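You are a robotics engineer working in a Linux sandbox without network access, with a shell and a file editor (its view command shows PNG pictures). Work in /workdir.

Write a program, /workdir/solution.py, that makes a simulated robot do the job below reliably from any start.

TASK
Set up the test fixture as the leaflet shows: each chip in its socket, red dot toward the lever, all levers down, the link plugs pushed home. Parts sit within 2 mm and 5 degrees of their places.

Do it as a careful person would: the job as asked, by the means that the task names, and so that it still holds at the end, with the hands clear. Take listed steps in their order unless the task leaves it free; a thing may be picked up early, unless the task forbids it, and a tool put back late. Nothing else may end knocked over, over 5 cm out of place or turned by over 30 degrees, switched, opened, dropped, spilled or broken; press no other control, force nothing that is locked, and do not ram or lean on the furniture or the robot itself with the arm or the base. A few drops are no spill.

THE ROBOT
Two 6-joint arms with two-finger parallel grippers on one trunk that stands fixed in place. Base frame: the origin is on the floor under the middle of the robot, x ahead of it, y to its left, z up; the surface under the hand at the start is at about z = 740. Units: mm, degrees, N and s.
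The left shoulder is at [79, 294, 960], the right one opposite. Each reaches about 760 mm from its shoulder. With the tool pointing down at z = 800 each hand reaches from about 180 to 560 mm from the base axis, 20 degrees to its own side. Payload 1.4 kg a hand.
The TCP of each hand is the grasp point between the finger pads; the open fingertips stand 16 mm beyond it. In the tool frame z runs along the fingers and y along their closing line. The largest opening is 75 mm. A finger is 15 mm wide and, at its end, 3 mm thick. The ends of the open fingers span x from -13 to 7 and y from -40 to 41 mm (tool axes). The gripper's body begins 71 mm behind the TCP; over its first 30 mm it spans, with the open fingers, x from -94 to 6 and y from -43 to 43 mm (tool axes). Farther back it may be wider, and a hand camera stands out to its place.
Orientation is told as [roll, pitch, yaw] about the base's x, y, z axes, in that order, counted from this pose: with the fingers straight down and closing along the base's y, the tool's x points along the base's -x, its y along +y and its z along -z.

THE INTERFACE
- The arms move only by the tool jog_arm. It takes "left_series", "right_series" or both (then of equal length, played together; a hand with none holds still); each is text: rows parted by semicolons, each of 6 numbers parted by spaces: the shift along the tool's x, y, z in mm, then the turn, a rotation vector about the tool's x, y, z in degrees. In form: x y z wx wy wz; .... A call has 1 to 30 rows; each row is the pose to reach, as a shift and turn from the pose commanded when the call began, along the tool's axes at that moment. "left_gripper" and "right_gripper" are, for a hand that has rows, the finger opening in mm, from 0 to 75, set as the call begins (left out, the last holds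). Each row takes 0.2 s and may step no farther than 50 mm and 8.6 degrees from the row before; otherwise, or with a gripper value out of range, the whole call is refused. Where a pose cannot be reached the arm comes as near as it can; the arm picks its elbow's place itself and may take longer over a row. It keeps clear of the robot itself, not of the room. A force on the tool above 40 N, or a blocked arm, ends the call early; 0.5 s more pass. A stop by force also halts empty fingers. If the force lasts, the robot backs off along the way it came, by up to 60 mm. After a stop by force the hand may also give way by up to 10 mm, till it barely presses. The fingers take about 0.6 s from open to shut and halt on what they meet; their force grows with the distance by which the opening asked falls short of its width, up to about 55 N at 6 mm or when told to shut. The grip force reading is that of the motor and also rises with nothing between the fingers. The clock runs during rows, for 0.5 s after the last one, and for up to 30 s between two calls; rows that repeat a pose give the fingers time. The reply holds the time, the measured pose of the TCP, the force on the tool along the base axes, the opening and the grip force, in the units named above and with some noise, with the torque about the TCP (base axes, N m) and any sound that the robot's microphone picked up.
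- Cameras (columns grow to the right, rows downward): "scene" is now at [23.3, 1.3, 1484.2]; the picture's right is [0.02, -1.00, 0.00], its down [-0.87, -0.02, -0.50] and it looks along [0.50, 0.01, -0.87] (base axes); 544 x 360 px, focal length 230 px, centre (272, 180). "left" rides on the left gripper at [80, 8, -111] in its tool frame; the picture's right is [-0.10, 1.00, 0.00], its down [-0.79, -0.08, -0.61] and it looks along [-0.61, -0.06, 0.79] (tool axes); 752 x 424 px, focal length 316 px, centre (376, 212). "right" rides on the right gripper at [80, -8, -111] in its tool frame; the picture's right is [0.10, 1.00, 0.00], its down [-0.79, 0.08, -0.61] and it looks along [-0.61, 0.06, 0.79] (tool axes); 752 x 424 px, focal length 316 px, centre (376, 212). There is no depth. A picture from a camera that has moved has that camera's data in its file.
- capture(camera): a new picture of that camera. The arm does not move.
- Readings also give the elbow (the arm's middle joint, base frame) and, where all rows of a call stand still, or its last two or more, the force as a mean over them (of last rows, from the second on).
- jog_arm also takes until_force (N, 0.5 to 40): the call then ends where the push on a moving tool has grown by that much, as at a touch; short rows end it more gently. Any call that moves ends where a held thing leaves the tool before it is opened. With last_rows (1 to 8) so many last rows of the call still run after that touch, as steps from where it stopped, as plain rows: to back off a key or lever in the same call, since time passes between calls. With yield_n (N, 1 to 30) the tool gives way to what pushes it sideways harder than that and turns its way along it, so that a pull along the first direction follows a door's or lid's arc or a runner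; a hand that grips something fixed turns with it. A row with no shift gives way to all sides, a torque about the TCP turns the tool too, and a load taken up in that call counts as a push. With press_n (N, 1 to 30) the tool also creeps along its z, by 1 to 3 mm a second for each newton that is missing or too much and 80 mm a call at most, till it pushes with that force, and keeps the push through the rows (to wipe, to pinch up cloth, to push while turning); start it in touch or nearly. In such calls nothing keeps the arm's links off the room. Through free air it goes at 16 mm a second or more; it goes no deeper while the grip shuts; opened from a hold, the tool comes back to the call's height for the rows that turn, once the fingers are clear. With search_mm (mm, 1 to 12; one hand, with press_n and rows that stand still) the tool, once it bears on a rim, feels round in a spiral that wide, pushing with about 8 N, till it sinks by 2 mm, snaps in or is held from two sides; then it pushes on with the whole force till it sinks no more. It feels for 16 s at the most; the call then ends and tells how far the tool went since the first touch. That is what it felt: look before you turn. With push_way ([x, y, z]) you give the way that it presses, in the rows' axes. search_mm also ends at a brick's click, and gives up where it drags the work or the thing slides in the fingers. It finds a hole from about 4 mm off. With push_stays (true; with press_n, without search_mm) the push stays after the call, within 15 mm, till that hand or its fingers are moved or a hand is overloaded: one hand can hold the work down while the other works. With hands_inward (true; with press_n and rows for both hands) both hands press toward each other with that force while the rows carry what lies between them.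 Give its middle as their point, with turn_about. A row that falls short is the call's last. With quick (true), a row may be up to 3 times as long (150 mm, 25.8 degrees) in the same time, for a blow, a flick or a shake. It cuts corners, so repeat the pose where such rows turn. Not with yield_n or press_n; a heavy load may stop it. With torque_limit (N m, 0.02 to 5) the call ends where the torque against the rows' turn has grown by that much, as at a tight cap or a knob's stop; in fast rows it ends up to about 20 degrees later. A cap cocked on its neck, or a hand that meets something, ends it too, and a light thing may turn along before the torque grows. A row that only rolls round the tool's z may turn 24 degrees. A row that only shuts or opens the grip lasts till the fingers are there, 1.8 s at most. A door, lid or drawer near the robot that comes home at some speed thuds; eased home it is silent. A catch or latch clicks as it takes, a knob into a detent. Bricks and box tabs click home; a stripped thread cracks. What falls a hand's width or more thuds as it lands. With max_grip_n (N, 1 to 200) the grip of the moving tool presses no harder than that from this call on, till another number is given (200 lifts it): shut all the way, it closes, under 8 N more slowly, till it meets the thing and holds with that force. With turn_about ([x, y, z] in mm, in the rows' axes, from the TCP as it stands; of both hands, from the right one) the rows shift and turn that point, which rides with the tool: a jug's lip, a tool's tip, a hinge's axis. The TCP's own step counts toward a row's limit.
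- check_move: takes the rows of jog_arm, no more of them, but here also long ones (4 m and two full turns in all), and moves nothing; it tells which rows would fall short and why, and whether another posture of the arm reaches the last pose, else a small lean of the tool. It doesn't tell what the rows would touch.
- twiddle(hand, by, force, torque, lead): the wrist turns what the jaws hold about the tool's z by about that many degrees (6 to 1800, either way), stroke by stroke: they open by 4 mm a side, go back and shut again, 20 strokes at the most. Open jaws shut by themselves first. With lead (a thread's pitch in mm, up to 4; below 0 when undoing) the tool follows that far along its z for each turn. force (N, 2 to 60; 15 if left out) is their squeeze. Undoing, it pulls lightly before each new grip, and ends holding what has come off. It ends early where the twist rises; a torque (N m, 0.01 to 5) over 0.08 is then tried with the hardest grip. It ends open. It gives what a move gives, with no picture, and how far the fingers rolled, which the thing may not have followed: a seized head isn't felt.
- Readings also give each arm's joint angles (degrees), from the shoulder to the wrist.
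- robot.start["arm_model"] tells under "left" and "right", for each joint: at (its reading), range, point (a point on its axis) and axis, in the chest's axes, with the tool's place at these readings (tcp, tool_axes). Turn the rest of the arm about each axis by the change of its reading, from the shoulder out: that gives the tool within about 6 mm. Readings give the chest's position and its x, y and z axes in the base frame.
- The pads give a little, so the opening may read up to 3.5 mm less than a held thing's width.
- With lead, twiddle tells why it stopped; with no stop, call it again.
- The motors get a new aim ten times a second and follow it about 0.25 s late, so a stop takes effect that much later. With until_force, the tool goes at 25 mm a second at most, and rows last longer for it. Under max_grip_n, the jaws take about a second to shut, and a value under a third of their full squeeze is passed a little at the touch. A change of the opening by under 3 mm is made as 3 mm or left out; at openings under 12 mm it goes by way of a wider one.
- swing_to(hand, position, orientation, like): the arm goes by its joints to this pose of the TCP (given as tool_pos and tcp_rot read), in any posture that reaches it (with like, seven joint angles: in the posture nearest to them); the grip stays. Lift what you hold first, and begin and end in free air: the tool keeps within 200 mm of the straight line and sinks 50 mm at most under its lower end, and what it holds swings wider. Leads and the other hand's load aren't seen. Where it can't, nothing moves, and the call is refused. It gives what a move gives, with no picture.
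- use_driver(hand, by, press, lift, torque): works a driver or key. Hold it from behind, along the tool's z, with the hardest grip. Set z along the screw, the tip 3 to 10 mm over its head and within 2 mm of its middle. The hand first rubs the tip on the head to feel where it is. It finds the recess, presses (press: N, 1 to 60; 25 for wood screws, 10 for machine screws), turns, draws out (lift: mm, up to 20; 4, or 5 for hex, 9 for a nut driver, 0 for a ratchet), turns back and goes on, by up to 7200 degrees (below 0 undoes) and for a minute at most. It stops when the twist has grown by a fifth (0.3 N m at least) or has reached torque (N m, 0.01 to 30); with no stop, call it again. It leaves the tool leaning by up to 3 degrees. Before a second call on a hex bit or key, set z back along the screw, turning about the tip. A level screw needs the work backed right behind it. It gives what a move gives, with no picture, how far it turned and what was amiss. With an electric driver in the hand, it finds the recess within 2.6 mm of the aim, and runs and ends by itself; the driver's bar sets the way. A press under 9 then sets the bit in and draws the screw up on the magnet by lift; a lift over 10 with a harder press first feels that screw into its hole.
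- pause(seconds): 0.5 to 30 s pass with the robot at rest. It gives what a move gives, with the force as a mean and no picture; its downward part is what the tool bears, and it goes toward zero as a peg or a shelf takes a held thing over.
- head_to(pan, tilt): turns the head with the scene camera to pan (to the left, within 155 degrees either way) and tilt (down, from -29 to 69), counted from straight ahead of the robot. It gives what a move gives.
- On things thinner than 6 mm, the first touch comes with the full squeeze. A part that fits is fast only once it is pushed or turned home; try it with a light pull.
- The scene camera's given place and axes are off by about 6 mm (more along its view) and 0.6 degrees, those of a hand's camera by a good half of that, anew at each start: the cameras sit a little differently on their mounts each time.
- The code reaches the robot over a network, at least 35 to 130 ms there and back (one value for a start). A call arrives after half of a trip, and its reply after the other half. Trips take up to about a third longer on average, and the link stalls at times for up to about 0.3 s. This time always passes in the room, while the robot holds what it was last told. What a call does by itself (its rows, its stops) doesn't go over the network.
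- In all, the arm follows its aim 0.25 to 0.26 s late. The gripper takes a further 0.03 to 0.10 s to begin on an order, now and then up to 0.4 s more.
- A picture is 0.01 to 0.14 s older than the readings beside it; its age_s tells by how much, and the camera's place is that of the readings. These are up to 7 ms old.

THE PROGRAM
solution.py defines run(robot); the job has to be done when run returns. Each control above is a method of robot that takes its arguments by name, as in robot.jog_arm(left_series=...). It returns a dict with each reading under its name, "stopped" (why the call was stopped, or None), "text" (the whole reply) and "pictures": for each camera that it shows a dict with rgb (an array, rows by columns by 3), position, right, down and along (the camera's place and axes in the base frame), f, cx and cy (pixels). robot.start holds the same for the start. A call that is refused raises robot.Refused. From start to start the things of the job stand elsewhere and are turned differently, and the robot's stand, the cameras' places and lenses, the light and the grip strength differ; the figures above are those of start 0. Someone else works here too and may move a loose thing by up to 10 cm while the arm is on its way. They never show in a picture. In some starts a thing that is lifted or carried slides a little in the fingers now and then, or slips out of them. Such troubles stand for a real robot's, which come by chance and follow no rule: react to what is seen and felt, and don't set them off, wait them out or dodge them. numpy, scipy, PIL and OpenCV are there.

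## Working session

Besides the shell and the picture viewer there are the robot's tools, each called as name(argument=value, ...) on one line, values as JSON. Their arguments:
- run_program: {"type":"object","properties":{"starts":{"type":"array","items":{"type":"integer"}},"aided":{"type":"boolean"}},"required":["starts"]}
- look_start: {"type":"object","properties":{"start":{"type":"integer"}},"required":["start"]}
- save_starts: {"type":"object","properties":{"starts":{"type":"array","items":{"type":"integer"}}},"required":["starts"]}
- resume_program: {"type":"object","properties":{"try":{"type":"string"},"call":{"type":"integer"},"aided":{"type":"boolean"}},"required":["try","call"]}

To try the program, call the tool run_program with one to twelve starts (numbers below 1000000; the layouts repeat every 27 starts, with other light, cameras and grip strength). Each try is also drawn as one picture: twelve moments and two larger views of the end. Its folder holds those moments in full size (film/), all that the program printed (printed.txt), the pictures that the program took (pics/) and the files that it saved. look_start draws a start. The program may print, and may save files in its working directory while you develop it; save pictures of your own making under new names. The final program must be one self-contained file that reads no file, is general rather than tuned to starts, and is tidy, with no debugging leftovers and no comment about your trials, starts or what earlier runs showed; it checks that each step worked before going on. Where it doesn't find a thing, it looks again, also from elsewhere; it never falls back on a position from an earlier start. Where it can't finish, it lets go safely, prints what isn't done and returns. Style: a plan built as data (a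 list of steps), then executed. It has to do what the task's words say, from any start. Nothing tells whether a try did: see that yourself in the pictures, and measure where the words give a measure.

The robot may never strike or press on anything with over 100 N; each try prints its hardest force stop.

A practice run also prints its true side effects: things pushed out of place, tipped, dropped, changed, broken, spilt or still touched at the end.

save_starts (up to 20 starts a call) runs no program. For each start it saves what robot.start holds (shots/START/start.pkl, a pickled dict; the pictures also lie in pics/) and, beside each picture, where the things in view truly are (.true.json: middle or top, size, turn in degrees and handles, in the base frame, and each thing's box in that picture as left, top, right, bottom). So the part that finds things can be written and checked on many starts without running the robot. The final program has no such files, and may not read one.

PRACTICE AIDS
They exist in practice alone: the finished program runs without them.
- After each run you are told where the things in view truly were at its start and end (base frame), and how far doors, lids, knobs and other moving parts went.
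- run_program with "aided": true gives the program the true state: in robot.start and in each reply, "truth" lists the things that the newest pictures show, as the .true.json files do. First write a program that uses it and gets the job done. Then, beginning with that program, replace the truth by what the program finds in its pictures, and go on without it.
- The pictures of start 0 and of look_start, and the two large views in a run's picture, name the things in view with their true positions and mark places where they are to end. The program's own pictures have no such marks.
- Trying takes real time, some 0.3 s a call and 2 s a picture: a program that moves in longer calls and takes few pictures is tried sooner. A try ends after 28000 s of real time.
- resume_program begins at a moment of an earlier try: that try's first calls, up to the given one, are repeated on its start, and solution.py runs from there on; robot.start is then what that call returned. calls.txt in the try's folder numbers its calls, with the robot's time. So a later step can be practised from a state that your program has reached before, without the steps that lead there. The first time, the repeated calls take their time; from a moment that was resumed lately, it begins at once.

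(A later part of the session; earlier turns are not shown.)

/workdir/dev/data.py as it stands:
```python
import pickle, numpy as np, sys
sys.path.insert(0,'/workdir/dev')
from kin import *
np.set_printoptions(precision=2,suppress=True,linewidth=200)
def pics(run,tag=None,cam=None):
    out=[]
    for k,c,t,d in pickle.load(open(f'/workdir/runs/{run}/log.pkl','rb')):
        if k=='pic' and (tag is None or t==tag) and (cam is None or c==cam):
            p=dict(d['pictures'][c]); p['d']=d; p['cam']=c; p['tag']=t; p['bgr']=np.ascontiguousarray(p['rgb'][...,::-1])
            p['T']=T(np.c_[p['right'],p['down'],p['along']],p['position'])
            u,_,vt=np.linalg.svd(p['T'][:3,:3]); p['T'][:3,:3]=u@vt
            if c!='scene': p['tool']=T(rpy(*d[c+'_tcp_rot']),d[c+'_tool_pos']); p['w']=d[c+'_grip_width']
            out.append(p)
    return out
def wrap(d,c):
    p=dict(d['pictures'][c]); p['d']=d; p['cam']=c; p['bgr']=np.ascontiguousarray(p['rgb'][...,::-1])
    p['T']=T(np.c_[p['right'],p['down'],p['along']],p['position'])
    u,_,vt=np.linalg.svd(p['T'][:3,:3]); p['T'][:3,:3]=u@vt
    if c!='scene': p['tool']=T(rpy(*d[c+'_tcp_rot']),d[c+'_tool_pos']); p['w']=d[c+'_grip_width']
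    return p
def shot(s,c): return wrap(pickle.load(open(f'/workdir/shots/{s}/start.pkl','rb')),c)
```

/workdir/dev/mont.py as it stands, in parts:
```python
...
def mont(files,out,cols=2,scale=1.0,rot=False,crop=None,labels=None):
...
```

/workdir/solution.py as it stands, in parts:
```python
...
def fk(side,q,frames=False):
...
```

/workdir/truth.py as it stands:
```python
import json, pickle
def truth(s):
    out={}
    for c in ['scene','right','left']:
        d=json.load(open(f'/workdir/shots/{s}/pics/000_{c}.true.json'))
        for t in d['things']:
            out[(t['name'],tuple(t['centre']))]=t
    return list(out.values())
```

```bash
cd /workdir && rm dev/fits.pkl && cat dev/m6.py dev/m7.py dev/m8.py dev/m9.py; ls start0/pics; python3 -c "
from truth import *
for t in truth(1): print(t)
"
```

```text
import sys; sys.path.insert(0,'dev')
from data import *; from mont import *; from ef import *
from scipy.optimize import least_squares
G=pics('006_start28','grip','left'); p=G[0]; C=inv(p['tool'])@p['T']; C[:3,3]+=[-4,4.7,0]
def back(X,Y,ax,val,y0=37.5):
    d=C[:3,:3]@np.array([(X/3.5+130-376)/316,(Y/3.5+150-212)/316,1]); o=C[:3,3]-[0,y0,0]; return o+d*(val-o[ax])/d[ax]
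A=[back(1135,25,0,6),back(1228,135,0,6),back(1390,255,0,6),back(1540,375,0,6)]
B=[back(1177,560,0,-40),back(1148,390,0,-30),back(1125,230,0,-18),back(1113,100,0,-7),back(1117,28,0,3)]
Rk=[back(880,582,0,5),back(1170,562,0,5)]
print(np.array(B+A+Rk))
X0=np.array(B+A+Rk)
def seg(a,b,n,trim=.12):
    t=np.linspace(trim,1-trim,n)[:,None] if n>1 else np.array([[.5]]); return np.c_[a+(b-a)*t,np.tile(np.r_[unit(b-a),unit(-np.ones(3)),0],(n,1))]
NS=[8,8,8,6,3,8,8,8]
def model(X,w):
    E=[]
    for s in (1,-1):
        Y=(X[:9]+[0,w/2,0])*[1,s,1]
        for i,n in enumerate(NS):
            a,b=(Y[i],Y[i+1]) if s<0 else (Y[i+1],Y[i])
            E.append(seg(a,b,n,.3 if i==4 else .12))
    if w>70: E.append(seg(X[10]+[0,w/2,0],X[9]+[0,w/2,0],12))
    return np.vstack(E)
def coarse3(p,M,E):
    img=cv2.GaussianBlur(np.log(p['rgb'].astype(np.float32).mean(2)+20),(0,0),2.5); gx,gy=cv2.Sobel(img,-1,1,0),cv2.Sobel(img,-1,0,1)
    s=np.arange(-10,10.1,1.25); S=np.stack(np.meshgrid(s,s,s),-1).reshape(-1,3)
    Q,U,t,n=normals(p,M,E); I=np.clip(np.rint(proj(p,Q[:,None]+S)),0,[751,423]).astype(int)
    sc=np.clip(-(gx[I[...,1],I[...,0]]*n[:,:1]+gy[I[...,1],I[...,0]]*n[:,1:]),-1,1).mean(0)
    return T(np.eye(3),S[sc.argmax()])@M
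sets=[[shot(s,c)] for s in list(range(2,28))+[0,52,1000] for c in ('left','right')]+[pics(r,'grip',c)[:4] for r in ('006_start1','006_start28') for c in ('left','right')]
M0=[inv(S[0]['T'])@S[0]['tool'] for S in sets]; X=X0.copy()
Ms=[coarse3(S[0],M,model(X,75)) for S,M in zip(sets,M0)]
for it,R in enumerate((6,5,4,3,2,2,2,2)):
    H=np.eye(X.size)/10**2; b=(X-X0).ravel()/10**2; back_=[]; rs=[]
    for i,S in enumerate(sets):
        M=Ms[i]; D=M@inv(M0[i]); sig=np.r_[[.3]*3,[3.]*3]; A_=np.diag(1/sig**2); bp=np.r_[to_rv(D[:3,:3]),D[:3,3]]/sig**2; B_=0
        for p in S:
            E=model(X,p['w']); V,n,w=search(p,M,E,R); Q=app(M,E[:,:3]); r=((proj(p,Q)-V)*n).sum(1)
            dE=np.array([(model(X+1e-4*e.reshape(-1,3),p['w'])[:,:3]-E[:,:3])/1e-4 for e in np.eye(X.size)]) if 'dE' not in p else p['dE']; p['dE']=dE
            gq=np.c_[n,-(n*Q[:,:2]).sum(1)/Q[:,2]]*p['f']/Q[:,2:]
            Jp=np.c_[np.radians(np.cross(Q,gq)),gq]; Jg=np.einsum('nc,knc->nk',gq@M[:3,:3],dE)
            W=w/(1+(r/(R/3))**2)**2/.7**2; A_=A_+Jp.T@(Jp*W[:,None]); B_=B_+Jp.T@(Jg*W[:,None]); bp=bp+Jp.T@(W*r)
            H+=Jg.T@(Jg*W[:,None]); b+=Jg.T@(W*r); rs.append(r[(w>0)&(abs(r)<1.5)])
        H-=B_.T@np.linalg.solve(A_,B_); b-=B_.T@np.linalg.solve(A_,bp); back_.append((A_,B_,bp))
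    d=-np.linalg.solve(H,b); X=X+d.reshape(-1,3)
    for i,(A_,B_,bp) in enumerate(back_):
        u=-np.linalg.solve(A_,bp+B_@d); Ms[i]=T(rv(u[:3]),u[3:])@Ms[i]
    print(np.concatenate(rs).std().round(3),np.mean([len(r) for r in rs]))
print(X)
err=np.array([np.r_[to_rv((inv(M)@m0)[:3,:3]),inv(M)[:3,3]-inv(m0)[:3,3]] for M,m0 in zip(Ms,M0)])
print(err.mean(0),err.std(0),abs(err).max(0)); print(err[-4:])
pickle.dump((X,Ms[-4:]),open('dev/grip.pkl','wb'))
mont([draw(p,Ms[i],model(X,p['w']),2.5)[350:900,450:1500] for i,p in ((0,sets[0][0]),(3,sets[3][0]),(-1,sets[-1][3]),(-2,sets[-2][2]))],'v/a.png',2,.9)
import sys; sys.path.insert(0,'dev')
from m3 import *
G0.update({'xj': 55.45, 'xl': -70.65, 'yl': 4.5, 'sx0': -60.7, 'sx1': 5.1, 'sw': 11.5, 'zs': 10.95, 'bx0':-81,'bx1': 81, 'bw': 155.8, 'pw': 20.4, 'ph': 11.6, 'lw': 7, 'lh': 5.4, 'hr': 2.1, 'hy': 9.5, 'ri': 6.03, 'ro': 9.23})
E=fixture(G0)
fits=[f for f in pickle.load(open('dev/fits.pkl','rb')) if (f[6]>0).mean()>.8]
X,Mm=pickle.load(open('dev/grip.pkl','rb')); mounts=dict(zip([(r,c) for r in ('006_start1','006_start28') for c in ('left','right')],Mm))
rows=[]
for run,p,M,*_ in fits:
    M=fit(p,M@T(np.eye(3),[1,0,0]),E,False)[0]
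    rows.append((run,p['cam'],p['tag'],ik(p['cam'],p['tool'])[0],inv(M)@mounts[run,p['cam']],p['tool']))
pickle.dump(rows,open('dev/rows.pkl','wb'))
import sys; sys.path.insert(0,'dev')
from data import *
from scipy.optimize import least_squares
rows=pickle.load(open('dev/rows.pkl','rb'))
def torques(side,q):
    M,F=fk(side,q,True); s=SG[side]
    com=[(F[1]@[0,0,132,1])[:3],(F[2]@[-50,0,120,1])[:3],(F[3]@[0,0,50,1])[:3],(F[4]@[0,0,10,1])[:3],(F[5]@[0,0,70,1])[:3]]; m=[1.47,.98,.47,.4,.7]
    ax=[s*F[0][:3,2],F[1][:3,1],F[2][:3,1],F[3][:3,1],s*F[4][:3,0],s*F[5][:3,2]]
    return np.array([sum(ax[j]@np.cross(com[k]-F[j][:3,3],[0,0,-9.81e-3*m[k]]) for k in range(max(j-1,0),5)) for j in range(6)])
if __name__=='__main__':
  FIX=T(np.eye(3),[510,30,773.6])
  for run in ('006_start1','006_start28'):
   for side in ('left','right'):
    print(run,side)
    for r in rows:
        if r[:2]==(run,side) and (r[2]=='fix' or run=='006_start28'):
            print(r[2],r[3].round(1),ik(side,FIX@r[4])[0]-r[3],torques(side,r[3])[1:5],(FIX@r[4])[:3,3]-r[5][:3,3])
import sys; sys.path.insert(0,'dev')
from m8 import *
FIX=T(np.eye(3),[510,30,773.6])
for side in ('left','right'):
    R=[r for r in rows if r[1]==side and r[2]=='fix']; tq=[torques(side,r[3]) for r in R]
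    for name,sig in [('offs',np.r_[[5]*6,[1e-4]*6,[1e-4]*6,[1e-4]*6]),('offs+tool',np.r_[[5]*6,[5]*6,[1e-4]*6,[1e-4]*6]),('offs+sag',np.r_[[5]*6,[1e-4]*6,[1e-4]*6,[1e-4,.3,.5,1,1,1e-4]]),('offs+base',np.r_[[5]*6,[1e-4]*6,[3,3,3,10,10,10],[1e-4]*6]),('tool+base',np.r_[[1e-4]*6,[5]*6,[3,3,3,10,10,10],[1e-4]*6]),('all',np.r_[[5]*6,[5]*6,[3,3,3,10,10,10],[1e-4,.3,.5,1,1,1e-4]])]:
        def res(u):
            x=u*sig; out=[]
            for r,t in zip(R,tq):
                M=T(np.eye(3),[500,0,780])@T(rv(x[12:15]),x[15:18])@T(np.eye(3),[-500,0,-780])@fk(side,r[3]+x[:6]+x[18:]*t)@T(rv(x[6:9]),x[9:12]); Tr=FIX@r[4]
                out.append(np.r_[to_rv(M[:3,:3]@Tr[:3,:3].T)/.1,(M[:3,3]-Tr[:3,3])/.5])
            return np.r_[np.ravel(out),u]
        s=least_squares(res,np.zeros(24)); e=s.fun[:-24].reshape(-1,6)*[.1,.1,.1,.5,.5,.5]; x=s.x*sig
        print(side,name,'rms',np.sqrt((e**2).mean(0)),'\n     q',x[:6],'tool',x[6:12],'base',x[12:18],'sag',x[18:])
000_left.json
000_left.png
000_right.json
000_right.png
000_scene.json
000_scene.png
{'name': 'white chip', 'centre': [493.0, 313.0, 755.0], 'size': [16.0, 51.0, 8.0], 'yaw': -92.0, 'tilt': 0, 'foot_top_z': [751.0, 759.0], 'box': [440, 169, 458, 199]}
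{'name': 'purple chip', 'centre': [415.0, 363.0, 755.0], 'size': [16.0, 51.0, 8.0], 'yaw': 88.0, 'tilt': 0, 'foot_top_z': [751.0, 759.0], 'box': [486, 114, 512, 153]}
{'name': 'grey chip', 'centre': [491.0, 265.0, 755.0], 'size': [16.0, 51.0, 8.0], 'yaw': -92.0, 'tilt': 0, 'foot_top_z': [751.0, 759.0], 'box': [407, 167, 422, 198]}
{'name': 'purple chip', 'centre': [411.0, 268.0, 755.0], 'size': [16.0, 51.0, 8.0], 'yaw': -92.0, 'tilt': 0, 'foot_top_z': [751.0, 759.0], 'box': [413, 110, 431, 150]}
{'name': 'white chip', 'centre': [413.0, 315.0, 755.0], 'size': [16.0, 51.0, 8.0], 'yaw': 88.0, 'tilt': 0, 'foot_top_z': [751.0, 759.0], 'box': [450, 112, 471, 151]}
{'name': 'grey chip', 'centre': [495.0, 361.0, 755.0], 'size': [16.0, 51.0, 8.0], 'yaw': -92.0, 'tilt': 0, 'foot_top_z': [751.0, 759.0], 'box': [478, 170, 493, 190]}
{'name': 'red link plug', 'centre': [629.0, 48.0, 746.0], 'size': [30.0, 13.0, 42.0], 'yaw': -40.0, 'tilt': 90, 'foot_top_z': [740.0, 753.0]}
{'name': 'yellow link plug', 'centre': [528.0, -332.0, 746.0], 'size': [30.0, 13.0, 42.0], 'yaw': -174.0, 'tilt': 90, 'foot_top_z': [740.0, 753.0], 'box': [14, 183, 53, 202]}
{'name': 'blue link plug', 'centre': [558.0, -190.0, 746.0], 'size': [30.0, 13.0, 42.0], 'yaw': 27.0, 'tilt': 90, 'foot_top_z': [740.0, 753.0], 'box': [113, 200, 144, 221]}
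{'name': 'white link plug', 'centre': [384.0, -103.0, 746.0], 'size': [30.0, 13.0, 42.0], 'yaw': 159.0, 'tilt': 90, 'foot_top_z': [740.0, 753.0], 'box': [104, 91, 146, 122]}
{'name': 'socket one lever', 'centre': [454.0, 169.0, 801.0], 'handles': [[454.0, 169.0, 804.0]], 'moves': 'turns', 'axis': [0.0, -1.0, 0.0], 'pivot': [454.0, 169.0, 781.0], 'now': 0.0, 'shut_open': [90.0, 0.0], 'box': [338, 169, 344, 184]}
{'name': 'socket two lever', 'centre': [454.0, 119.0, 801.0], 'handles': [[454.0, 119.0, 804.0]], 'moves': 'turns', 'axis': [0.0, -1.0, 0.0], 'pivot': [454.0, 119.0, 781.0], 'now': 0.0, 'shut_open': [90.0, 0.0], 'box': [297, 168, 305, 183]}
{'name': 'socket three lever', 'centre': [454.0, 69.0, 801.0], 'handles': [[454.0, 69.0, 804.0]], 'moves': 'turns', 'axis': [0.0, -1.0, 0.0], 'pivot': [454.0, 69.0, 781.0], 'now': 0.0, 'shut_open': [90.0, 0.0], 'box': [257, 168, 267, 183]}
{'name': 'chip rest', 'centre': [453.0, 314.0, 748.0], 'size': [156.0, 160.0, 16.0], 'yaw': -92.0, 'tilt': 0, 'foot_top_z': [740.0, 756.0], 'box': [392, 93, 530, 202]}
{'name': 'socket four lever', 'centre': [454.0, 19.0, 801.0], 'handles': [[454.0, 19.0, 804.0]], 'moves': 'turns', 'axis': [0.0, -1.0, 0.0], 'pivot': [454.0, 19.0, 781.0], 'now': 0.0, 'shut_open': [90.0, 0.0], 'box': [217, 167, 229, 182]}
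{'name': 'plug holder', 'centre': [490.0, -250.0, 751.0], 'size': [60.0, 170.0, 23.0], 'yaw': -90.0, 'tilt': 0, 'foot_top_z': [740.0, 763.0], 'box': [4, 118, 119, 218]}
```

View /workdir/start0/pics/000_scene.png

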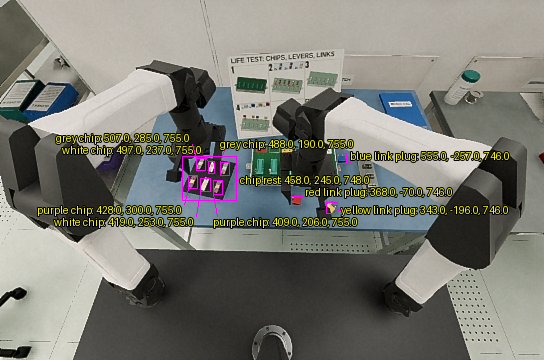

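```bash
cd /workdir && cat solution.py | tail -60; python3 -c "
import sys; sys.path.insert(0,'dev')
from data import *; from mont import *
for t in ['fix','chips','plug','hand']:
    P=pics('006_start28',t); print(t,len(P),[(p['cam']) for p in P])
P=pics('006_start28','fix'); C=pics('006_start28','chips'); L=pics('006_start28','plug')
mont([P[3]['bgr'],P[8]['bgr'],C[0]['bgr'],C[-1]['bgr'],L[0]['bgr'],L[-1]['bgr']],'v/a.png',2,1.0,True)
"
```

```text
            a={s.side+'_series':'; '.join(' '.join('%.3f'%v for v in r) for r in rows)}
            if grip is not None: a[s.side+'_gripper']=grip
            d=s.r.jog_arm(**a,**kw); s.cmd=G=part[-1].copy(); s.read(d)
            E=s.meas[:3,3]-G[:3,3]
            print(s.side[0],'t=%.1f'%d['time'],'cmd',G[:3,3].round(1),to_rpy(G[:3,:3]).round(1),'err',E.round(1),to_rv(s.meas[:3,:3]@G[:3,:3].T).round(1),'F',s.F,'w',s.w,d['stopped'] or '',file=OUT,flush=True)
            s.log.append(('go',s.side,G,{k:v for k,v in d.items() if k!='pictures'}))
            if d['stopped']: break
        return d
    def line(s,G,grip=None,step=30,ang=7,hold=1,**kw):
        D=inv(s.cmd)@G; w=to_rv(D[:3,:3]); t=D[:3,3]
        n=max(1,int(np.ceil(max(np.linalg.norm(t)/step,np.linalg.norm(w)/ang))))
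        P=[s.cmd@T(rv(w*i/n),t*i/n) for i in range(1,n+1)]
        if not all(ok(s.side,p) for p in P): print('unreachable',G[:3,3],ik(s.side,G),file=OUT); return
        return s.play(P+[G]*hold,grip,**kw)
    def go(s,G,grip=None,hold=1,**kw):
        if not ok(s.side,G): print('unreachable',G[:3,3],to_rpy(G[:3,:3]),ik(s.side,G),file=OUT); return
        a,b=ik(s.side,s.cmd)[0],ik(s.side,G)[0]
        for n in range(1,100):
            P=[fk(s.side,a+(b-a)*i/n) for i in range(n+1)]
            S=[inv(u)@v for u,v in zip(P,P[1:])]
            if all(np.linalg.norm(D[:3,3])<40 and np.linalg.norm(to_rv(D[:3,:3]))<7.5 for D in S): break
        return s.play(P[1:]+[G]*hold,grip,**kw)
    def pic(s,cam=None,tag=''):
        d=s.r.capture(camera=cam or s.side); d.update({k:v for k,v in s.d.items() if k not in d})
        s.log.append(('pic',cam or s.side,tag,d)); return d
OUT=open('out.txt','w')
def P(x,y,z,r=0,p=0,w=0): return T(rpy(r,p,w),[x,y,z])
def radial(side,x,y,z,tilt,roll=0):
    a=np.degrees(np.arctan2(y+300*SG[side],x-60))
    return T(rpy(0,-tilt,a)@rv([0,0,roll]),[x,y,z])
def run(robot):
    log=[]
    L=Hand(robot,'left',log); R=Hand(robot,'right',log)
    print(robot.check_move(left_series='0 0 10 0 0 0; -600 0 0 0 0 0')['text'],file=OUT)
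    d=robot.swing_to(hand='left',position=[300,350,980],orientation=[0,0,0]); print(d['text'],file=OUT); L.cmd=P(300,350,980); L.read(d)
    d=robot.swing_to(hand='right',position=[300,-350,980],orientation=[0,0,0]); R.cmd=P(300,-350,980); R.read(d)
    for H in (L,R):
        for g in (75,55,35,16,0):
            H.play([H.cmd]*4,grip=g); H.pic(tag='grip')
    # fixture views
    for G in [P(400,120,900),P(450,100,880,0,-5,-20),P(480,160,850,0,0,0),P(490,105,845,0,-10,0),P(490,55,845,0,-20,0),P(490,5,845,0,-22,0),P(560,155,835,0,-30,0),P(560,55,835,0,-35,0),P(480,160,850,0,0,-90),P(470,140,860,0,0,60),P(440,60,870,-10,-10,-45),P(380,60,850,0,-20,-20)]:
        if L.go(G,grip=0): L.pic(tag='fix')
    L.go(P(490,105,850,0,-15,0)); L.pic(tag='small')
    for dv in [(0,1,0),(0,1,0),(0,1,0),(0,-1,0),(0,-1,0),(0,-1,0),(0,-1,0),(1,0,0),(1,0,0),(1,0,0),(-1,0,0),(-1,0,0),(-1,0,0),(0,0,-2),(0,0,-2),(0,0,-2),(0,0,2),(0,0,2)]:
        L.line(T(np.eye(3),np.array(dv)*1.5)@L.cmd); L.pic(tag='small')
    L.go(P(420,300,900))
    for G in [P(430,314,800,0,-15,0),P(420,314,795,0,-25,0),P(440,314,795,0,0,90),P(440,314,795,0,0,-90),P(430,300,795,0,0,45),P(455,314,800,0,15,0)]:
        if L.go(G): L.pic(tag='chips')
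    L.go(P(300,400,980))
    for G in [P(400,-60,900),P(450,-60,880,0,-10,20),P(490,-95,845,0,-10,0),P(490,-45,845,0,-20,0),P(490,5,845,0,-22,0),P(560,-95,835,0,-30,0),P(560,5,835,0,-35,0),P(480,-95,850,0,0,90),P(440,-40,870,10,-10,45)]:
        if R.go(G,grip=0): R.pic(tag='fix')
    R.go(P(450,-330,850))
    for G in [P(528,-332,790,0,-10,0),P(528,-332,790,0,0,90),P(528,-332,790,0,0,-90),P(510,-332,785,0,-30,0),P(520,-332,790,0,-5,45)]:
        if R.go(G,grip=75): R.pic(tag='plug')
    R.go(P(350,-300,950))
    # the right hand seen from the left camera
    L.go(P(330,90,1020,0,0,-90)@T(rv([0,-55,0]),[0,0,0]),grip=75)
    for w in (-60,0,45,90,135):
        if R.go(P(330,-90,880,0,0,w)): L.pic(tag='hand'); L.pic('scene',tag='hand')
    pickle.dump(log,open('log.pkl','wb'))
fix 21 ['left', 'left', 'left', 'left', 'left', 'left', 'left', 'left', 'left', 'left', 'left', 'left', 'right', 'right', 'right', 'right', 'right', 'right', 'right', 'right', 'right']
chips 6 ['left', 'left', 'left', 'left', 'left', 'left']
plug 5 ['right', 'right', 'right', 'right', 'right']
hand 10 ['left', 'scene', 'left', 'scene', 'left', 'scene', 'left', 'scene', 'left', 'scene']
```

View /workdir/v/a.png

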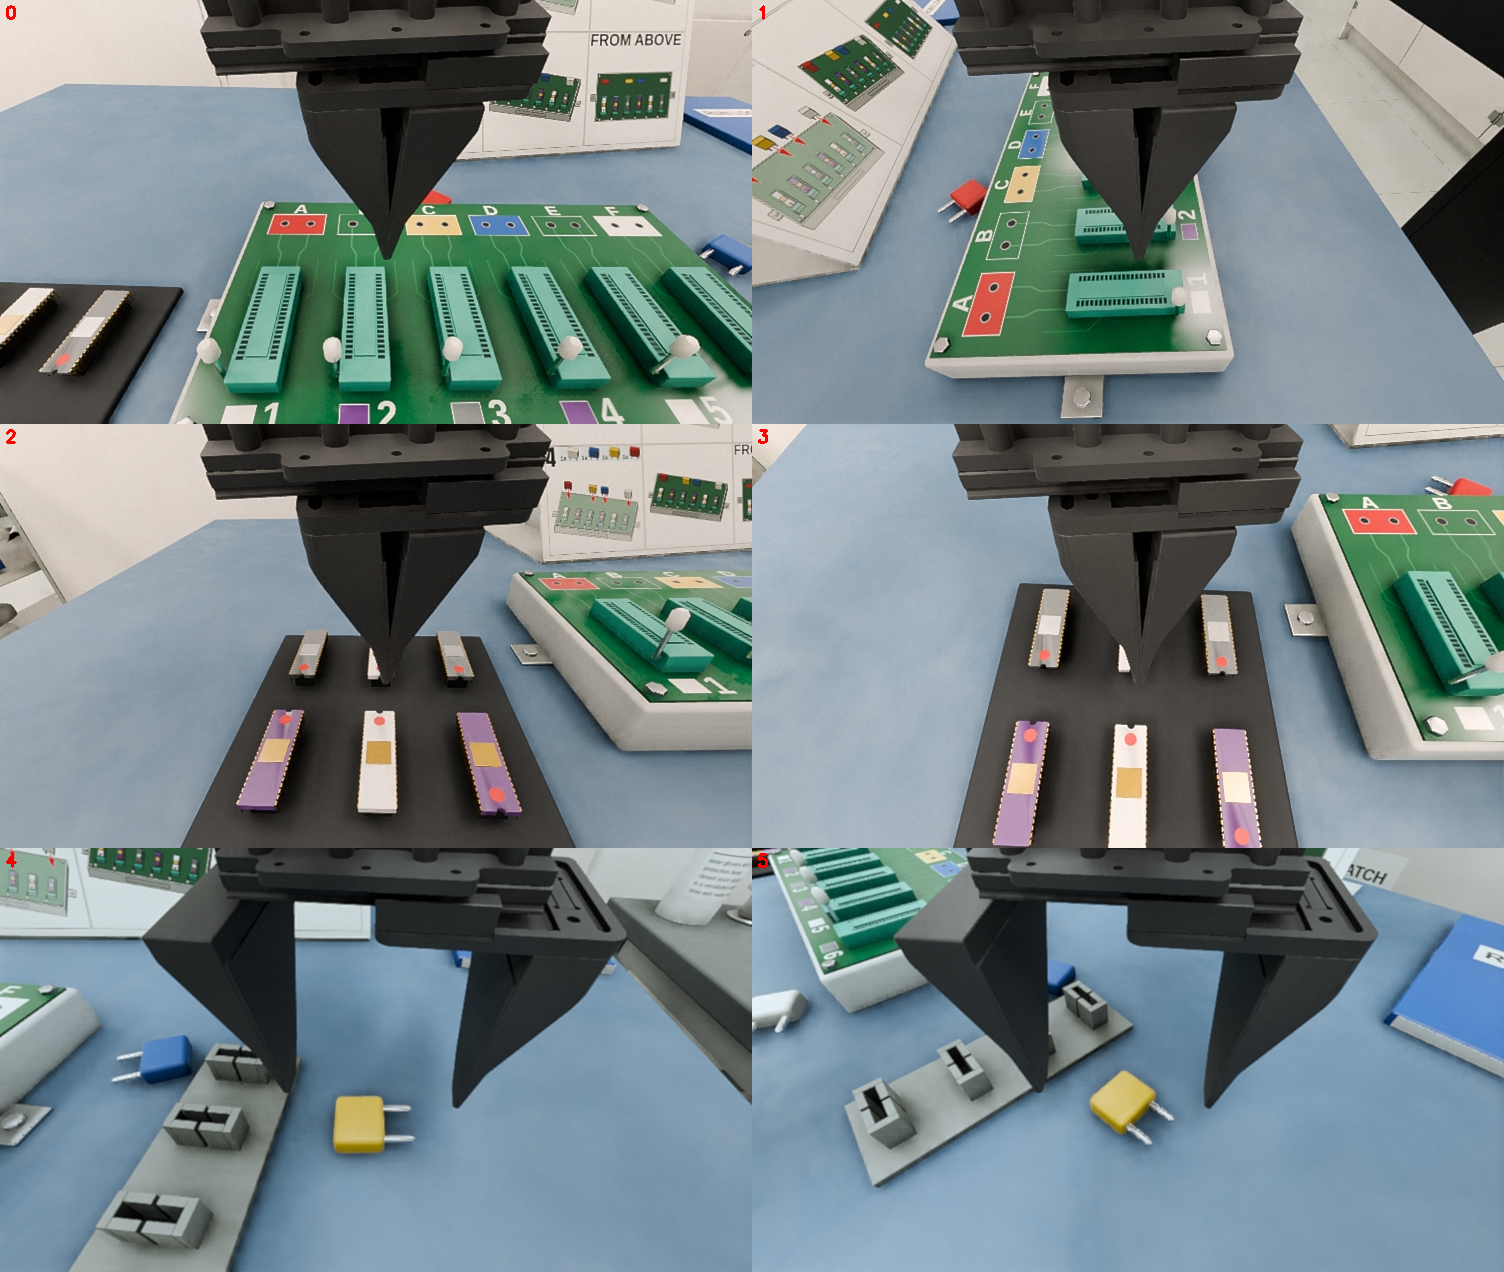

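```bash
cd /workdir && python3 -c "
import sys; sys.path.insert(0,'dev')
from data import *; from mont import *
from truth import *
C=pics('006_start28','chips'); L=pics('006_start28','plug')
r=lambda p:p['bgr'][::-1,::-1]
z=lambda im,x,y,w=150,h=130:cv2.resize(im[y:y+h,x:x+w].copy(),None,fx=3.3,fy=3.3,interpolation=cv2.INTER_CUBIC)
mont([z(r(C[0]),220,270),z(r(C[0]),400,270),z(r(C[5]),400,150),z(r(C[2]),200,230),z(r(C[2]),400,230),z(r(C[4]),300,250),z(r(L[0]),300,210),z(r(L[1]),300,210),z(r(L[2]),300,210)],'v/a.png',3,1.0)
print([ (s,shot(s,'left')['d']['chest position']) for s in (0,3,9,25)])
print({tuple(t['foot_top_z']) for s in range(27) for t in truth(s) if 'foot_top_z' in t})
print(shot(3,'left')['d'].keys())
"
```

```text
[(0, [-0.2, 0.1, 959.9]), (3, [0.1, -0.1, 959.9]), (9, [-0.1, -0.0, 960.0]), (25, [0.0, 0.0, 960.1])]
{(740.0, 754.0), (751.0, 759.0), (740.0, 760.0), (740.0, 763.0), (740.0, 753.0), (740.0, 756.0), (740.0, 761.0), (738.0, 759.0), (740.0, 1005.0)}
dict_keys(['stopped', 'text', 'time', 'left_tool_pos', 'left_tcp_rot', 'left_ft_force', 'left_ft_torque', 'left_grip_width', 'left_gripper_force', 'left_joint angles', 'left_elbow', 'right_tool_pos', 'right_tcp_rot', 'right_ft_force', 'right_ft_torque', 'right_grip_width', 'right_gripper_force', 'right_joint angles', 'right_elbow', 'chest position', 'chest axes', 'head pan, tilt', 'pictures', 'arm_model'])
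```

View /workdir/v/a.png

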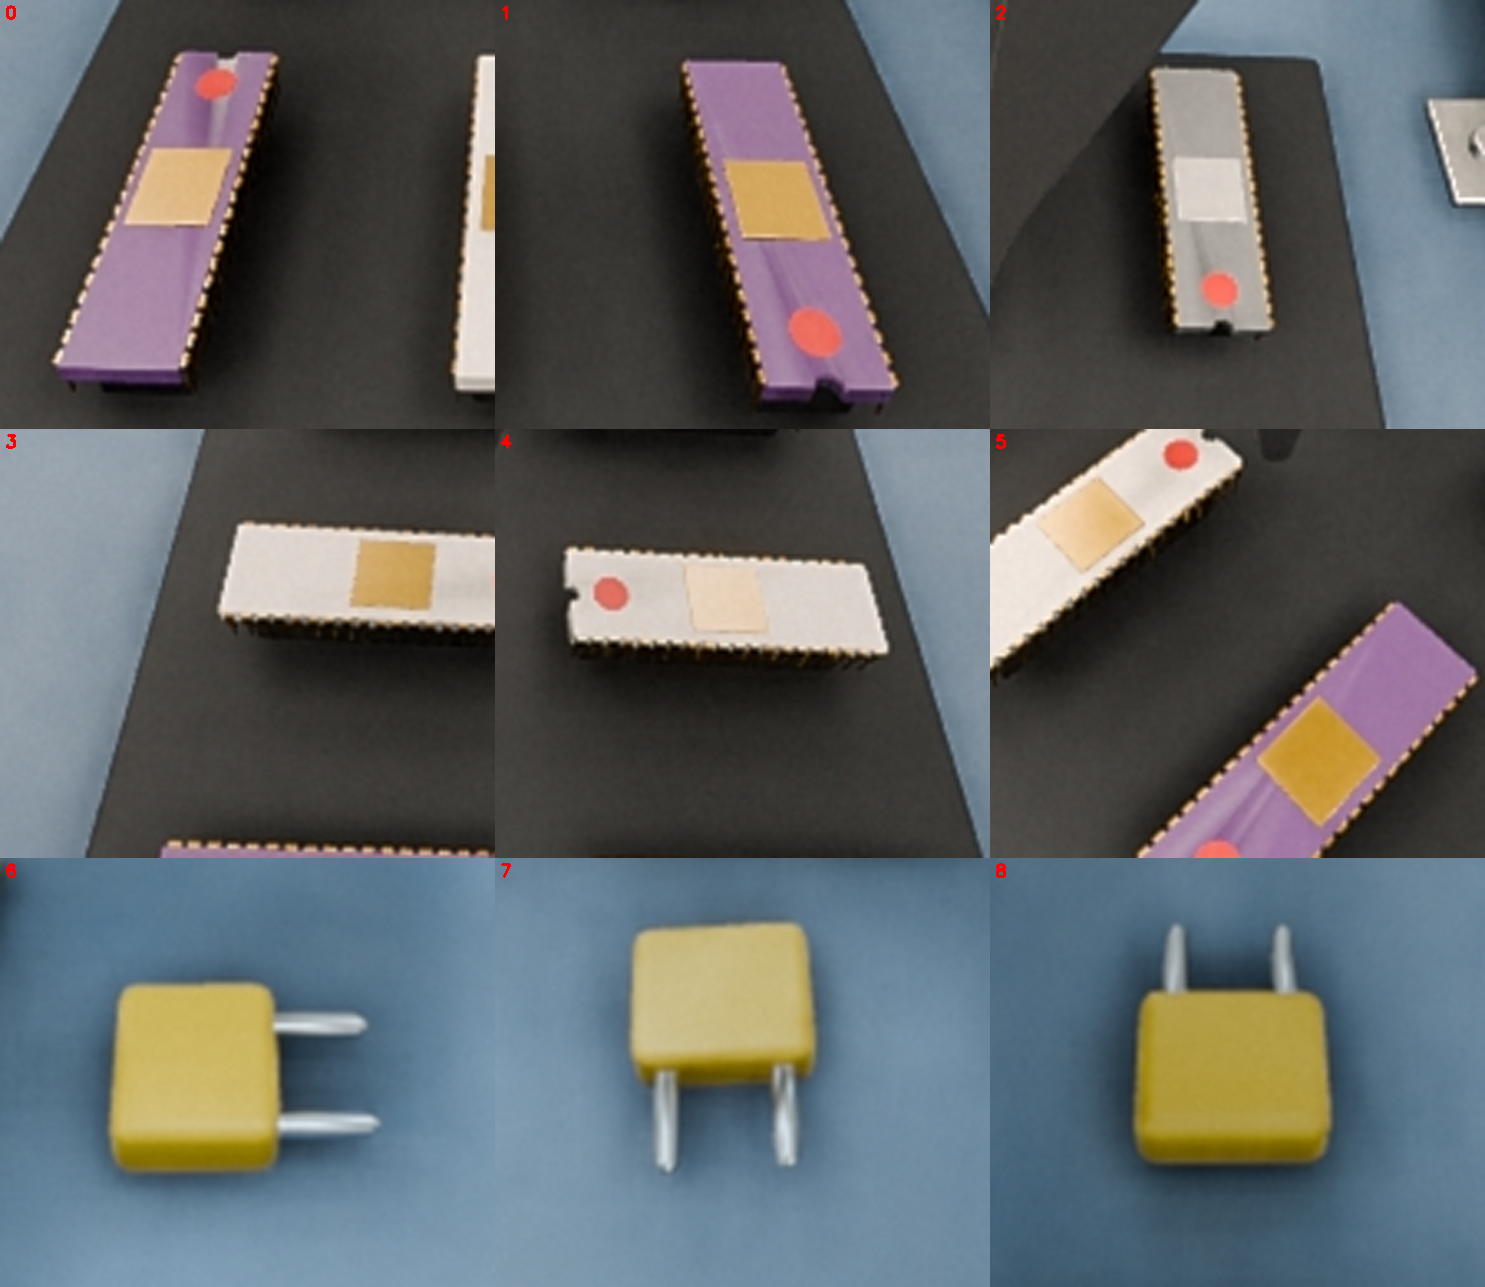

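```bash
cd /workdir && mkdir -p src
cat > src/10_geometry.py <<'E'
import cv2
import numpy as np
from scipy.optimize import least_squares
from scipy.spatial.transform import Rotation

# ---------------------------------------------------------------- geometry (mm, degrees)

inv = np.linalg.inv
norm = np.linalg.norm
DOWN = np.diag([-1., 1., -1., 1.])      # tool axes with the fingers straight down
TABLE = 740.


def pose(shift=(0, 0, 0), turn=(0, 0, 0)):
    """Rigid transform(s) from a shift and a rotation vector."""
    shift, turn = np.broadcast_arrays(np.asarray(shift, float), np.asarray(turn, float))
    M = np.zeros(shift.shape[:-1] + (4, 4))
    M[..., :3, :3] = Rotation.from_rotvec(np.radians(turn).reshape(-1, 3)).as_matrix().reshape(M.shape[:-2] + (3, 3))
    M[..., :3, 3], M[..., 3, 3] = shift, 1
    return M


def parts(M):
    """Shift and rotation vector of transform(s), as six numbers."""
    turn = Rotation.from_matrix(M[..., :3, :3].reshape(-1, 3, 3)).as_rotvec().reshape(M.shape[:-2] + (3,))
    return np.concatenate([M[..., :3, 3], np.degrees(turn)], -1)


def spin(axis, degrees):
    """Rotation(s) about one coordinate axis."""
    a = np.radians(degrees)
    M = np.zeros(np.shape(a) + (4, 4))
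    i, j = (axis + 1) % 3, (axis + 2) % 3
    M[..., axis, axis] = M[..., 3, 3] = 1
    M[..., i, i] = M[..., j, j] = np.cos(a)
    M[..., j, i] = np.sin(a)
    M[..., i, j] = -np.sin(a)
    return M


def shift(x=0., y=0., z=0.):
    M = np.eye(4)
    M[:3, 3] = x, y, z
    return M


def level(x, y, z, yaw):
    return shift(x, y, z) @ spin(2, yaw)


def heading(M):
    return np.degrees(np.arctan2(M[..., 1, 0], M[..., 0, 0]))


def wrap(degrees):
    return (degrees + 180) % 360 - 180


def carry(M, points):
    return np.asarray(points, float) @ np.swapaxes(M[..., :3, :3], -1, -2) + M[..., None, :3, 3]


def unit(v):
    return v / (norm(v, axis=-1, keepdims=True) + 1e-9)


def between(A, B, count):
    """Poses on the straight way from A (left out) to B."""
    d = parts(inv(A) @ B) * np.arange(1, count + 1)[:, None] / count
    return A @ pose(d[:, :3], d[:, 3:])


E
cat > src/20_kinematics.py <<'E'
# ---------------------------------------------------------------- kinematics of one arm

SIDES = {'left': -1., 'right': 1.}
UPPER, FORE, BEND = 264., np.hypot(60, 245), np.arctan2(60, 245)
LOWEST = np.array([-140, -80, 19, -83, 8, -113.])
HIGHEST = np.array([165, 112, 168, 83, 172, 113.])


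def link_frames(s, q):
    """Frames of the six joints and of the TCP; s is the arm's entry in SIDES."""
    frames = [shift(60, -300 * s, 960) @ spin(2, s * q[..., 0])]
    for place, axis, angle in (((20, 0, 0), 1, q[..., 1]), ((0, 0, 264), 1, q[..., 2]), ((-60, 0, 245), 1, q[..., 3]),
                               ((0, 0, 74), 0, s * (q[..., 4] - 90)), ((0, 0, 0), 2, s * q[..., 5])):
        frames.append(frames[-1] @ shift(*place) @ spin(axis, angle))
    return frames + [frames[-1] @ shift(44, 0, 166.25)]


def forward(s, q):
    return link_frames(s, q)[-1]


def backward(s, G):
    """Joint angles for TCP pose(s); beyond reach the elbow angle falls below its limit."""
    R = G[..., :3, :3]
    wrist = G[..., :3, 3] - 44 * R[..., 0] - 166.25 * R[..., 2] - [60, -300 * s, 960]
    azimuth = np.arctan2(wrist[..., 1], wrist[..., 0])
    A = spin(2, -np.degrees(azimuth))[..., :3, :3] @ R
    pitch = np.arctan2(A[..., 0, 2], A[..., 2, 2]) % (2 * np.pi)
    across = A[..., 0, :] * np.cos(pitch)[..., None] - A[..., 2, :] * np.sin(pitch)[..., None]
    out = np.hypot(wrist[..., 0], wrist[..., 1]) - 20 - 74 * np.sin(pitch)
    up = wrist[..., 2] - 74 * np.cos(pitch)
    bend = np.arccos(np.clip((out ** 2 + up ** 2 - UPPER ** 2 - FORE ** 2) / (2 * UPPER * FORE), -1, 1))
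    lean = np.arctan2(out, up) - np.arctan2(FORE * np.sin(bend), UPPER + FORE * np.cos(bend))
    return np.degrees(np.stack([s * azimuth, lean, bend + BEND, pitch - lean - bend - BEND,
                                np.arccos(np.clip(s * A[..., 1, 2], -1, 1)),
                                s * np.arctan2(-across[..., 1], across[..., 0])], -1))


def gravity_torques(s, q):
    """Torque (N m) of the arm's own weight about each joint."""
    frames = link_frames(s, q)
    axes = [s * frames[0][..., :3, 2], frames[1][..., :3, 1], frames[2][..., :3, 1], frames[3][..., :3, 1],
            s * frames[4][..., :3, 0], s * frames[5][..., :3, 2]]
    links = ((0, (0, 0, 0)), (1.47, (0, 0, 132)), (.98, (-50, 0, 120)), (.47, (0, 0, 50)), (.4, (0, 0, 10)),
             (.7, (0, 0, 70)))
    torques, mass, moment = [], 0, 0
    for frame, axis, (kg, middle) in list(zip(frames, axes, links))[::-1]:
        mass, moment = mass + kg, moment + kg * (frame @ np.r_[middle, 1])[..., :3]
        lever = moment - mass * frame[..., :3, 3]
        torques.append(9.81e-3 * (axis[..., 1] * lever[..., 0] - axis[..., 0] * lever[..., 1]))
    return np.stack(torques[::-1], -1)


def joint_room(q):
    """Degrees left to the nearest joint limit."""
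    return np.minimum(q - LOWEST, HIGHEST - q).min(-1)


E
cat > dev/rec.py <<'E'
import pickle, time, traceback
np.set_printoptions(precision=2, suppress=True, linewidth=200)
OUT = open('out.txt', 'w')
LOG = []
def note(*a):
    print('[%d]' % Recorder.calls, *[round(float(x), 2) if isinstance(x, (float, np.floating)) else x for x in a], file=OUT, flush=True)
def keep(*a):
    LOG.append((Recorder.calls,) + a)
class Recorder:
    calls = 0
    def __init__(s, robot):
        s.robot = robot; s.start = robot.start; s.Refused = robot.Refused; s.truth = None
    def __getattr__(s, name):
        def call(**kw):
            d = getattr(s.robot, name)(**kw); Recorder.calls += 1
            if d.get('truth'): s.truth = d['truth']
            keep('call', name, kw, {k: v for k, v in d.items() if k != 'pictures'})
            return d
        return call
def recorded(main):
    def run(robot):
        try:
            main(Recorder(robot))
        except Exception:
            print(traceback.format_exc()[-1500:]); note(traceback.format_exc())
        finally:
            pickle.dump(LOG, open('log.pkl', 'wb'))
    return run
E
cat > build.py <<'E'
import sys, glob, re
arg = sys.argv[1] if len(sys.argv) > 1 else None
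src = ''.join(open(f).read() for f in sorted(glob.glob('/workdir/src/*.py')))
if arg == 'final':
    out = ''.join(l for l in src.splitlines(True) if not l.rstrip().endswith('#dev'))
else:
    out = src + '\n' + open('/workdir/dev/rec.py').read() + '\n' + (open(arg).read() if arg else '') + '\nrun = recorded(run)\n'
open('/workdir/solution.py', 'w').write(out)
open('/workdir/dev/lib.py', 'w').write(src + '\nnp.set_printoptions(precision=2, suppress=True, linewidth=200)\ndef note(*a): pass\ndef keep(*a): pass\n')
compile(out, 'solution.py', 'exec'); print('built', len(out.splitlines()), 'lines')
E
mkdir -p exp; cat > exp/e1.py <<'E'
BAND = np.array([.22, .7, .55, .48, .48, .43])
class A0:
    def __init__(s, robot, side):
        s.robot, s.side, s.s = robot, side, SIDES[side]; s.way = np.zeros(6)
    def read(s, d):
        s.d = d; G = shift(*d[s.side + '_tool_pos']); G[:3, :3] = Rotation.from_euler('xyz', d[s.side + '_tcp_rot'], degrees=True).as_matrix()
        s.G = G @ DOWN; s.q = backward(s.s, s.G); s.F = np.array(d[s.side + '_ft_force'])
    def swing(s, G):
        s.read(s.robot.swing_to(hand=s.side, position=G[:3, 3].tolist(), orientation=Rotation.from_matrix((G @ DOWN)[:3, :3]).as_euler('xyz', degrees=True).tolist())); s.cmd = backward(s.s, G)
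    def send(s, qs, **kw):
        rows = parts(inv(forward(s.s, s.cmd)) @ forward(s.s, np.array(qs)))
        s.read(s.robot.jog_arm(**{s.side + '_series': '; '.join(' '.join('%.3f' % v for v in r) for r in rows)}, **kw)); s.cmd = qs[-1].copy()
        keep('q', s.side, s.cmd, s.q, s.F)
    def go(s, G):
        q = backward(s.s, G); s.way = np.sign(q - s.q); c = q + s.way * BAND
        d = parts(inv(s.G) @ G); n = int(max(norm(d[:3]) / 20, norm(d[3:]) / 4, 0) + 3); t = np.arange(1, n + 1) / n; t = 1 - (1 - t) ** 1.7
        s.send(list(s.cmd + (c - s.cmd) * t[:, None]) + [c], **{s.side + '_gripper': 0})
        note('go  e', q - s.q, 'lag', (s.cmd - s.q), parts(inv(s.G) @ G)[:3])
    def settle(s, G, n=5):
        q = backward(s.s, G)
        for i in range(n):
            e = q - s.q
            if norm(s.G[:3, 3] - G[:3, 3]) < .25 and abs(e).max() < .25: break
            on = abs(e) > [.02, .025, .025, .04, .05, .12]; same = np.sign(e) == s.way
            c = np.where(on, np.where(same, s.cmd + e, q + np.sign(e) * BAND * .8), s.cmd); s.way = np.where(on, np.sign(e), s.way)
            s.send([c, c]); note('  it e', q - s.q, 'lag', (s.cmd - s.q), parts(inv(s.G) @ G)[:3])
def P(x, y, z, p=0, w=0): return level(x, y, z, w) @ spin(1, p) @ DOWN
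def run(robot):
    a = A0(robot, 'left'); b = A0(robot, 'right'); b.swing(P(300, -400, 980)); a.swing(P(330, 250, 950))
    for G in [P(490, 105, 850, -20), P(490, 105, 835, -20), P(491, 104, 832, -20), P(490, 105, 829, -20), P(490, 105, 823, -20), P(490, 5, 840, -25), P(491, 6, 836, -25), P(560, 5, 860, -50), P(561, 4, 850, -50), P(350, 120, 860), P(350, 120, 775)]:
        a.go(G); a.settle(G)
    a.send([a.cmd] * 15); note('wait', a.cmd - a.q)
    lag = a.cmd - a.q
    for z in np.r_[np.arange(773, 735, -2), np.arange(739, 776, 4)]:
        c = backward(a.s, P(350, 120, z)) + lag; a.send([c, c]); note(z, a.G[:3, 3], a.F, a.cmd - a.q)
        if z < 760 and abs(a.F[2]) > 25: break
    a.go(P(350, 120, 800))
E
python3 build.py exp/e1.py && python3 -c "
import sys; sys.path.insert(0,'dev')
import lib, kin, numpy as np, m8
q=np.array([10,30,60,40,100,30.])
print(abs(lib.forward(-1,q)-kin.fk('left',q)).max(), lib.backward(-1,lib.forward(-1,q)), lib.backward(1,lib.forward(1,q[None])), lib.gravity_torques(-1,q), m8.torques('left',q))"
```

```text
built 199 lines
1.1368683772161603e-13 [ 10.  30.  60.  40. 100.  30.] [[ 10.  30.  60.  40. 100.  30.]] [-0.   10.36  6.11  1.18 -0.06  0.  ] [ 0.   10.36  6.11  1.18 -0.06 -0.  ]
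```

run_program(starts=[2,7])

```text
start 2: the program ran to its end; ended at 115 s after 99 calls; force stops 0; side effects: none; picture: runs/007_start2/film.png
truly, at the start (base frame, mm): white chip middle [552.0, 134.0, 755.0], turned -73.0 degrees; purple chip middle [461.0, 157.0, 755.0], turned 107.0 degrees; grey chip middle [566.0, 88.0, 755.0], turned -73.0 degrees; purple chip middle [489.0, 65.0, 755.0], turned -73.0 degrees; white chip middle [475.0, 111.0, 755.0], turned 107.0 degrees; grey chip middle [538.0, 180.0, 755.0], turned -73.0 degrees; red link plug middle [345.0, -515.0, 747.0], turned -30.0 degrees; yellow link plug middle [462.0, -392.0, 746.0], turned -166.0 degrees; blue link plug middle [522.0, -603.0, 746.0], turned -27.0 degrees; white link plug middle [396.0, -122.0, 746.0], turned -109.0 degrees; socket six lever middle [454.0, -281.0, 801.0], turned to 0.0 degrees (shut 90.0, open 0.0); socket five lever middle [454.0, -231.0, 801.0], turned to 0.0 degrees (shut 90.0, open 0.0); socket four lever middle [454.0, -182.0, 801.0], turned to 0.0 degrees (shut 90.0, open 0.0); plug holder middle [414.0, -475.0, 751.0], turned -96.0 degrees; socket three lever middle [454.0, -131.0, 801.0], turned to 0.0 degrees (shut 90.0, open 0.0); socket two lever middle [454.0, -82.0, 801.0], turned to 0.0 degrees (shut 90.0, open 0.0)
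truly, at the end (base frame, mm): white chip middle [552.0, 134.0, 755.0], turned -73.0 degrees; purple chip middle [461.0, 157.0, 755.0], turned 107.0 degrees; grey chip middle [566.0, 88.0, 755.0], turned -73.0 degrees; purple chip middle [489.0, 65.0, 755.0], turned -73.0 degrees; white chip middle [475.0, 111.0, 755.0], turned 107.0 degrees; grey chip middle [538.0, 180.0, 755.0], turned -73.0 degrees; red link plug middle [345.0, -515.0, 747.0], turned -30.0 degrees; yellow link plug middle [462.0, -392.0, 746.0], turned -166.0 degrees; blue link plug middle [522.0, -603.0, 746.0], turned -27.0 degrees; white link plug middle [396.0, -122.0, 746.0], turned -109.0 degrees; chip rest middle [514.0, 123.0, 748.0], turned -73.0 degrees; socket one lever middle [454.0, -31.0, 801.0], turned to 0.0 degrees (shut 90.0, open 0.0); socket two lever middle [454.0, -82.0, 801.0], turned to 0.0 degrees (shut 90.0, open 0.0); plug holder middle [414.0, -475.0, 751.0], turned -96.0 degrees; socket three lever middle [454.0, -131.0, 801.0], turned to 0.0 degrees (shut 90.0, open 0.0); socket four lever middle [454.0, -182.0, 801.0], turned to 0.0 degrees (shut 90.0, open 0.0)
truly, parts that move: socket six lever turns from 90 (shut) to 0 (open) degrees: 0 at the start, 0 to 0 on the way, 0 at the end; socket five lever turns from 90 (shut) to 0 (open) degrees: 0 at the start, 0 to 0 on the way, 0 at the end; socket four lever turns from 90 (shut) to 0 (open) degrees: 0 at the start, 0 to 0 on the way, 0 at the end; socket three lever turns from 90 (shut) to 0 (open) degrees: 0 at the start, 0 to 0 on the way, 0 at the end; socket two lever turns from 90 (shut) to 0 (open) degrees: 0 at the start, 0 to 0 on the way, 0 at the end; socket one lever turns from 90 (shut) to 0 (open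) degrees: 0 at the start, 0 to 0 on the way, 0 at the end

start 7: the program ran to its end; ended at 115 s after 99 calls; force stops 0; side effects: none; picture: runs/007_start7/film.png
truly, at the start (base frame, mm): white chip middle [456.0, 289.0, 755.0], turned -103.0 degrees; purple chip middle [388.0, 354.0, 755.0], turned 77.0 degrees; grey chip middle [445.0, 242.0, 755.0], turned -103.0 degrees; purple chip middle [367.0, 260.0, 755.0], turned -103.0 degrees; white chip middle [378.0, 307.0, 755.0], turned 77.0 degrees; grey chip middle [466.0, 336.0, 755.0], turned -103.0 degrees; red link plug middle [444.0, -223.0, 746.0], turned 70.0 degrees; yellow link plug middle [584.0, -414.0, 746.0], turned -146.0 degrees; blue link plug middle [715.0, -236.0, 746.0], turned 71.0 degrees; white link plug middle [646.0, -276.0, 746.0], turned 147.0 degrees; plug holder middle [490.0, -300.0, 751.0], turned -90.0 degrees; chip rest middle [417.0, 298.0, 748.0], turned -103.0 degrees; socket six lever middle [454.0, -131.0, 801.0], turned to 0.0 degrees (shut 90.0, open 0.0); socket five lever middle [454.0, -81.0, 801.0], turned to 0.0 degrees (shut 90.0, open 0.0)
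truly, at the end (base frame, mm): white chip middle [456.0, 289.0, 755.0], turned -103.0 degrees; purple chip middle [388.0, 354.0, 755.0], turned 77.0 degrees; grey chip middle [445.0, 242.0, 755.0], turned -103.0 degrees; purple chip middle [367.0, 260.0, 755.0], turned -103.0 degrees; white chip middle [378.0, 307.0, 755.0], turned 77.0 degrees; grey chip middle [466.0, 336.0, 755.0], turned -103.0 degrees; red link plug middle [444.0, -223.0, 746.0], turned 70.0 degrees; yellow link plug middle [584.0, -414.0, 746.0], turned -146.0 degrees; blue link plug middle [715.0, -236.0, 746.0], turned 71.0 degrees; white link plug middle [646.0, -276.0, 746.0], turned 147.0 degrees; socket one lever middle [454.0, 119.0, 801.0], turned to 0.0 degrees (shut 90.0, open 0.0); socket two lever middle [454.0, 69.0, 801.0], turned to 0.0 degrees (shut 90.0, open 0.0); socket three lever middle [454.0, 19.0, 801.0], turned to 0.0 degrees (shut 90.0, open 0.0); socket four lever middle [454.0, -31.0, 801.0], turned to 0.0 degrees (shut 90.0, open 0.0); chip rest middle [417.0, 298.0, 748.0], turned -103.0 degrees; socket five lever middle [454.0, -81.0, 801.0], turned to 0.0 degrees (shut 90.0, open 0.0)
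truly, parts that move: socket six lever turns from 90 (shut) to 0 (open) degrees: 0 at the start, 0 to 0 on the way, 0 at the end; socket five lever turns from 90 (shut) to 0 (open) degrees: 0 at the start, 0 to 0 on the way, 0 at the end; socket four lever turns from 90 (shut) to 0 (open) degrees: 0 at the start, 0 to 0 on the way, 0 at the end; socket one lever turns from 90 (shut) to 0 (open) degrees: 0 at the start, 0 to 0 on the way, 0 at the end; socket two lever turns from 90 (shut) to 0 (open) degrees: 0 at the start, 0 to 0 on the way, 0 at the end; socket three lever turns from 90 (shut) to 0 (open) degrees: 0 at the start, 0 to 0 on the way, 0 at the end
```

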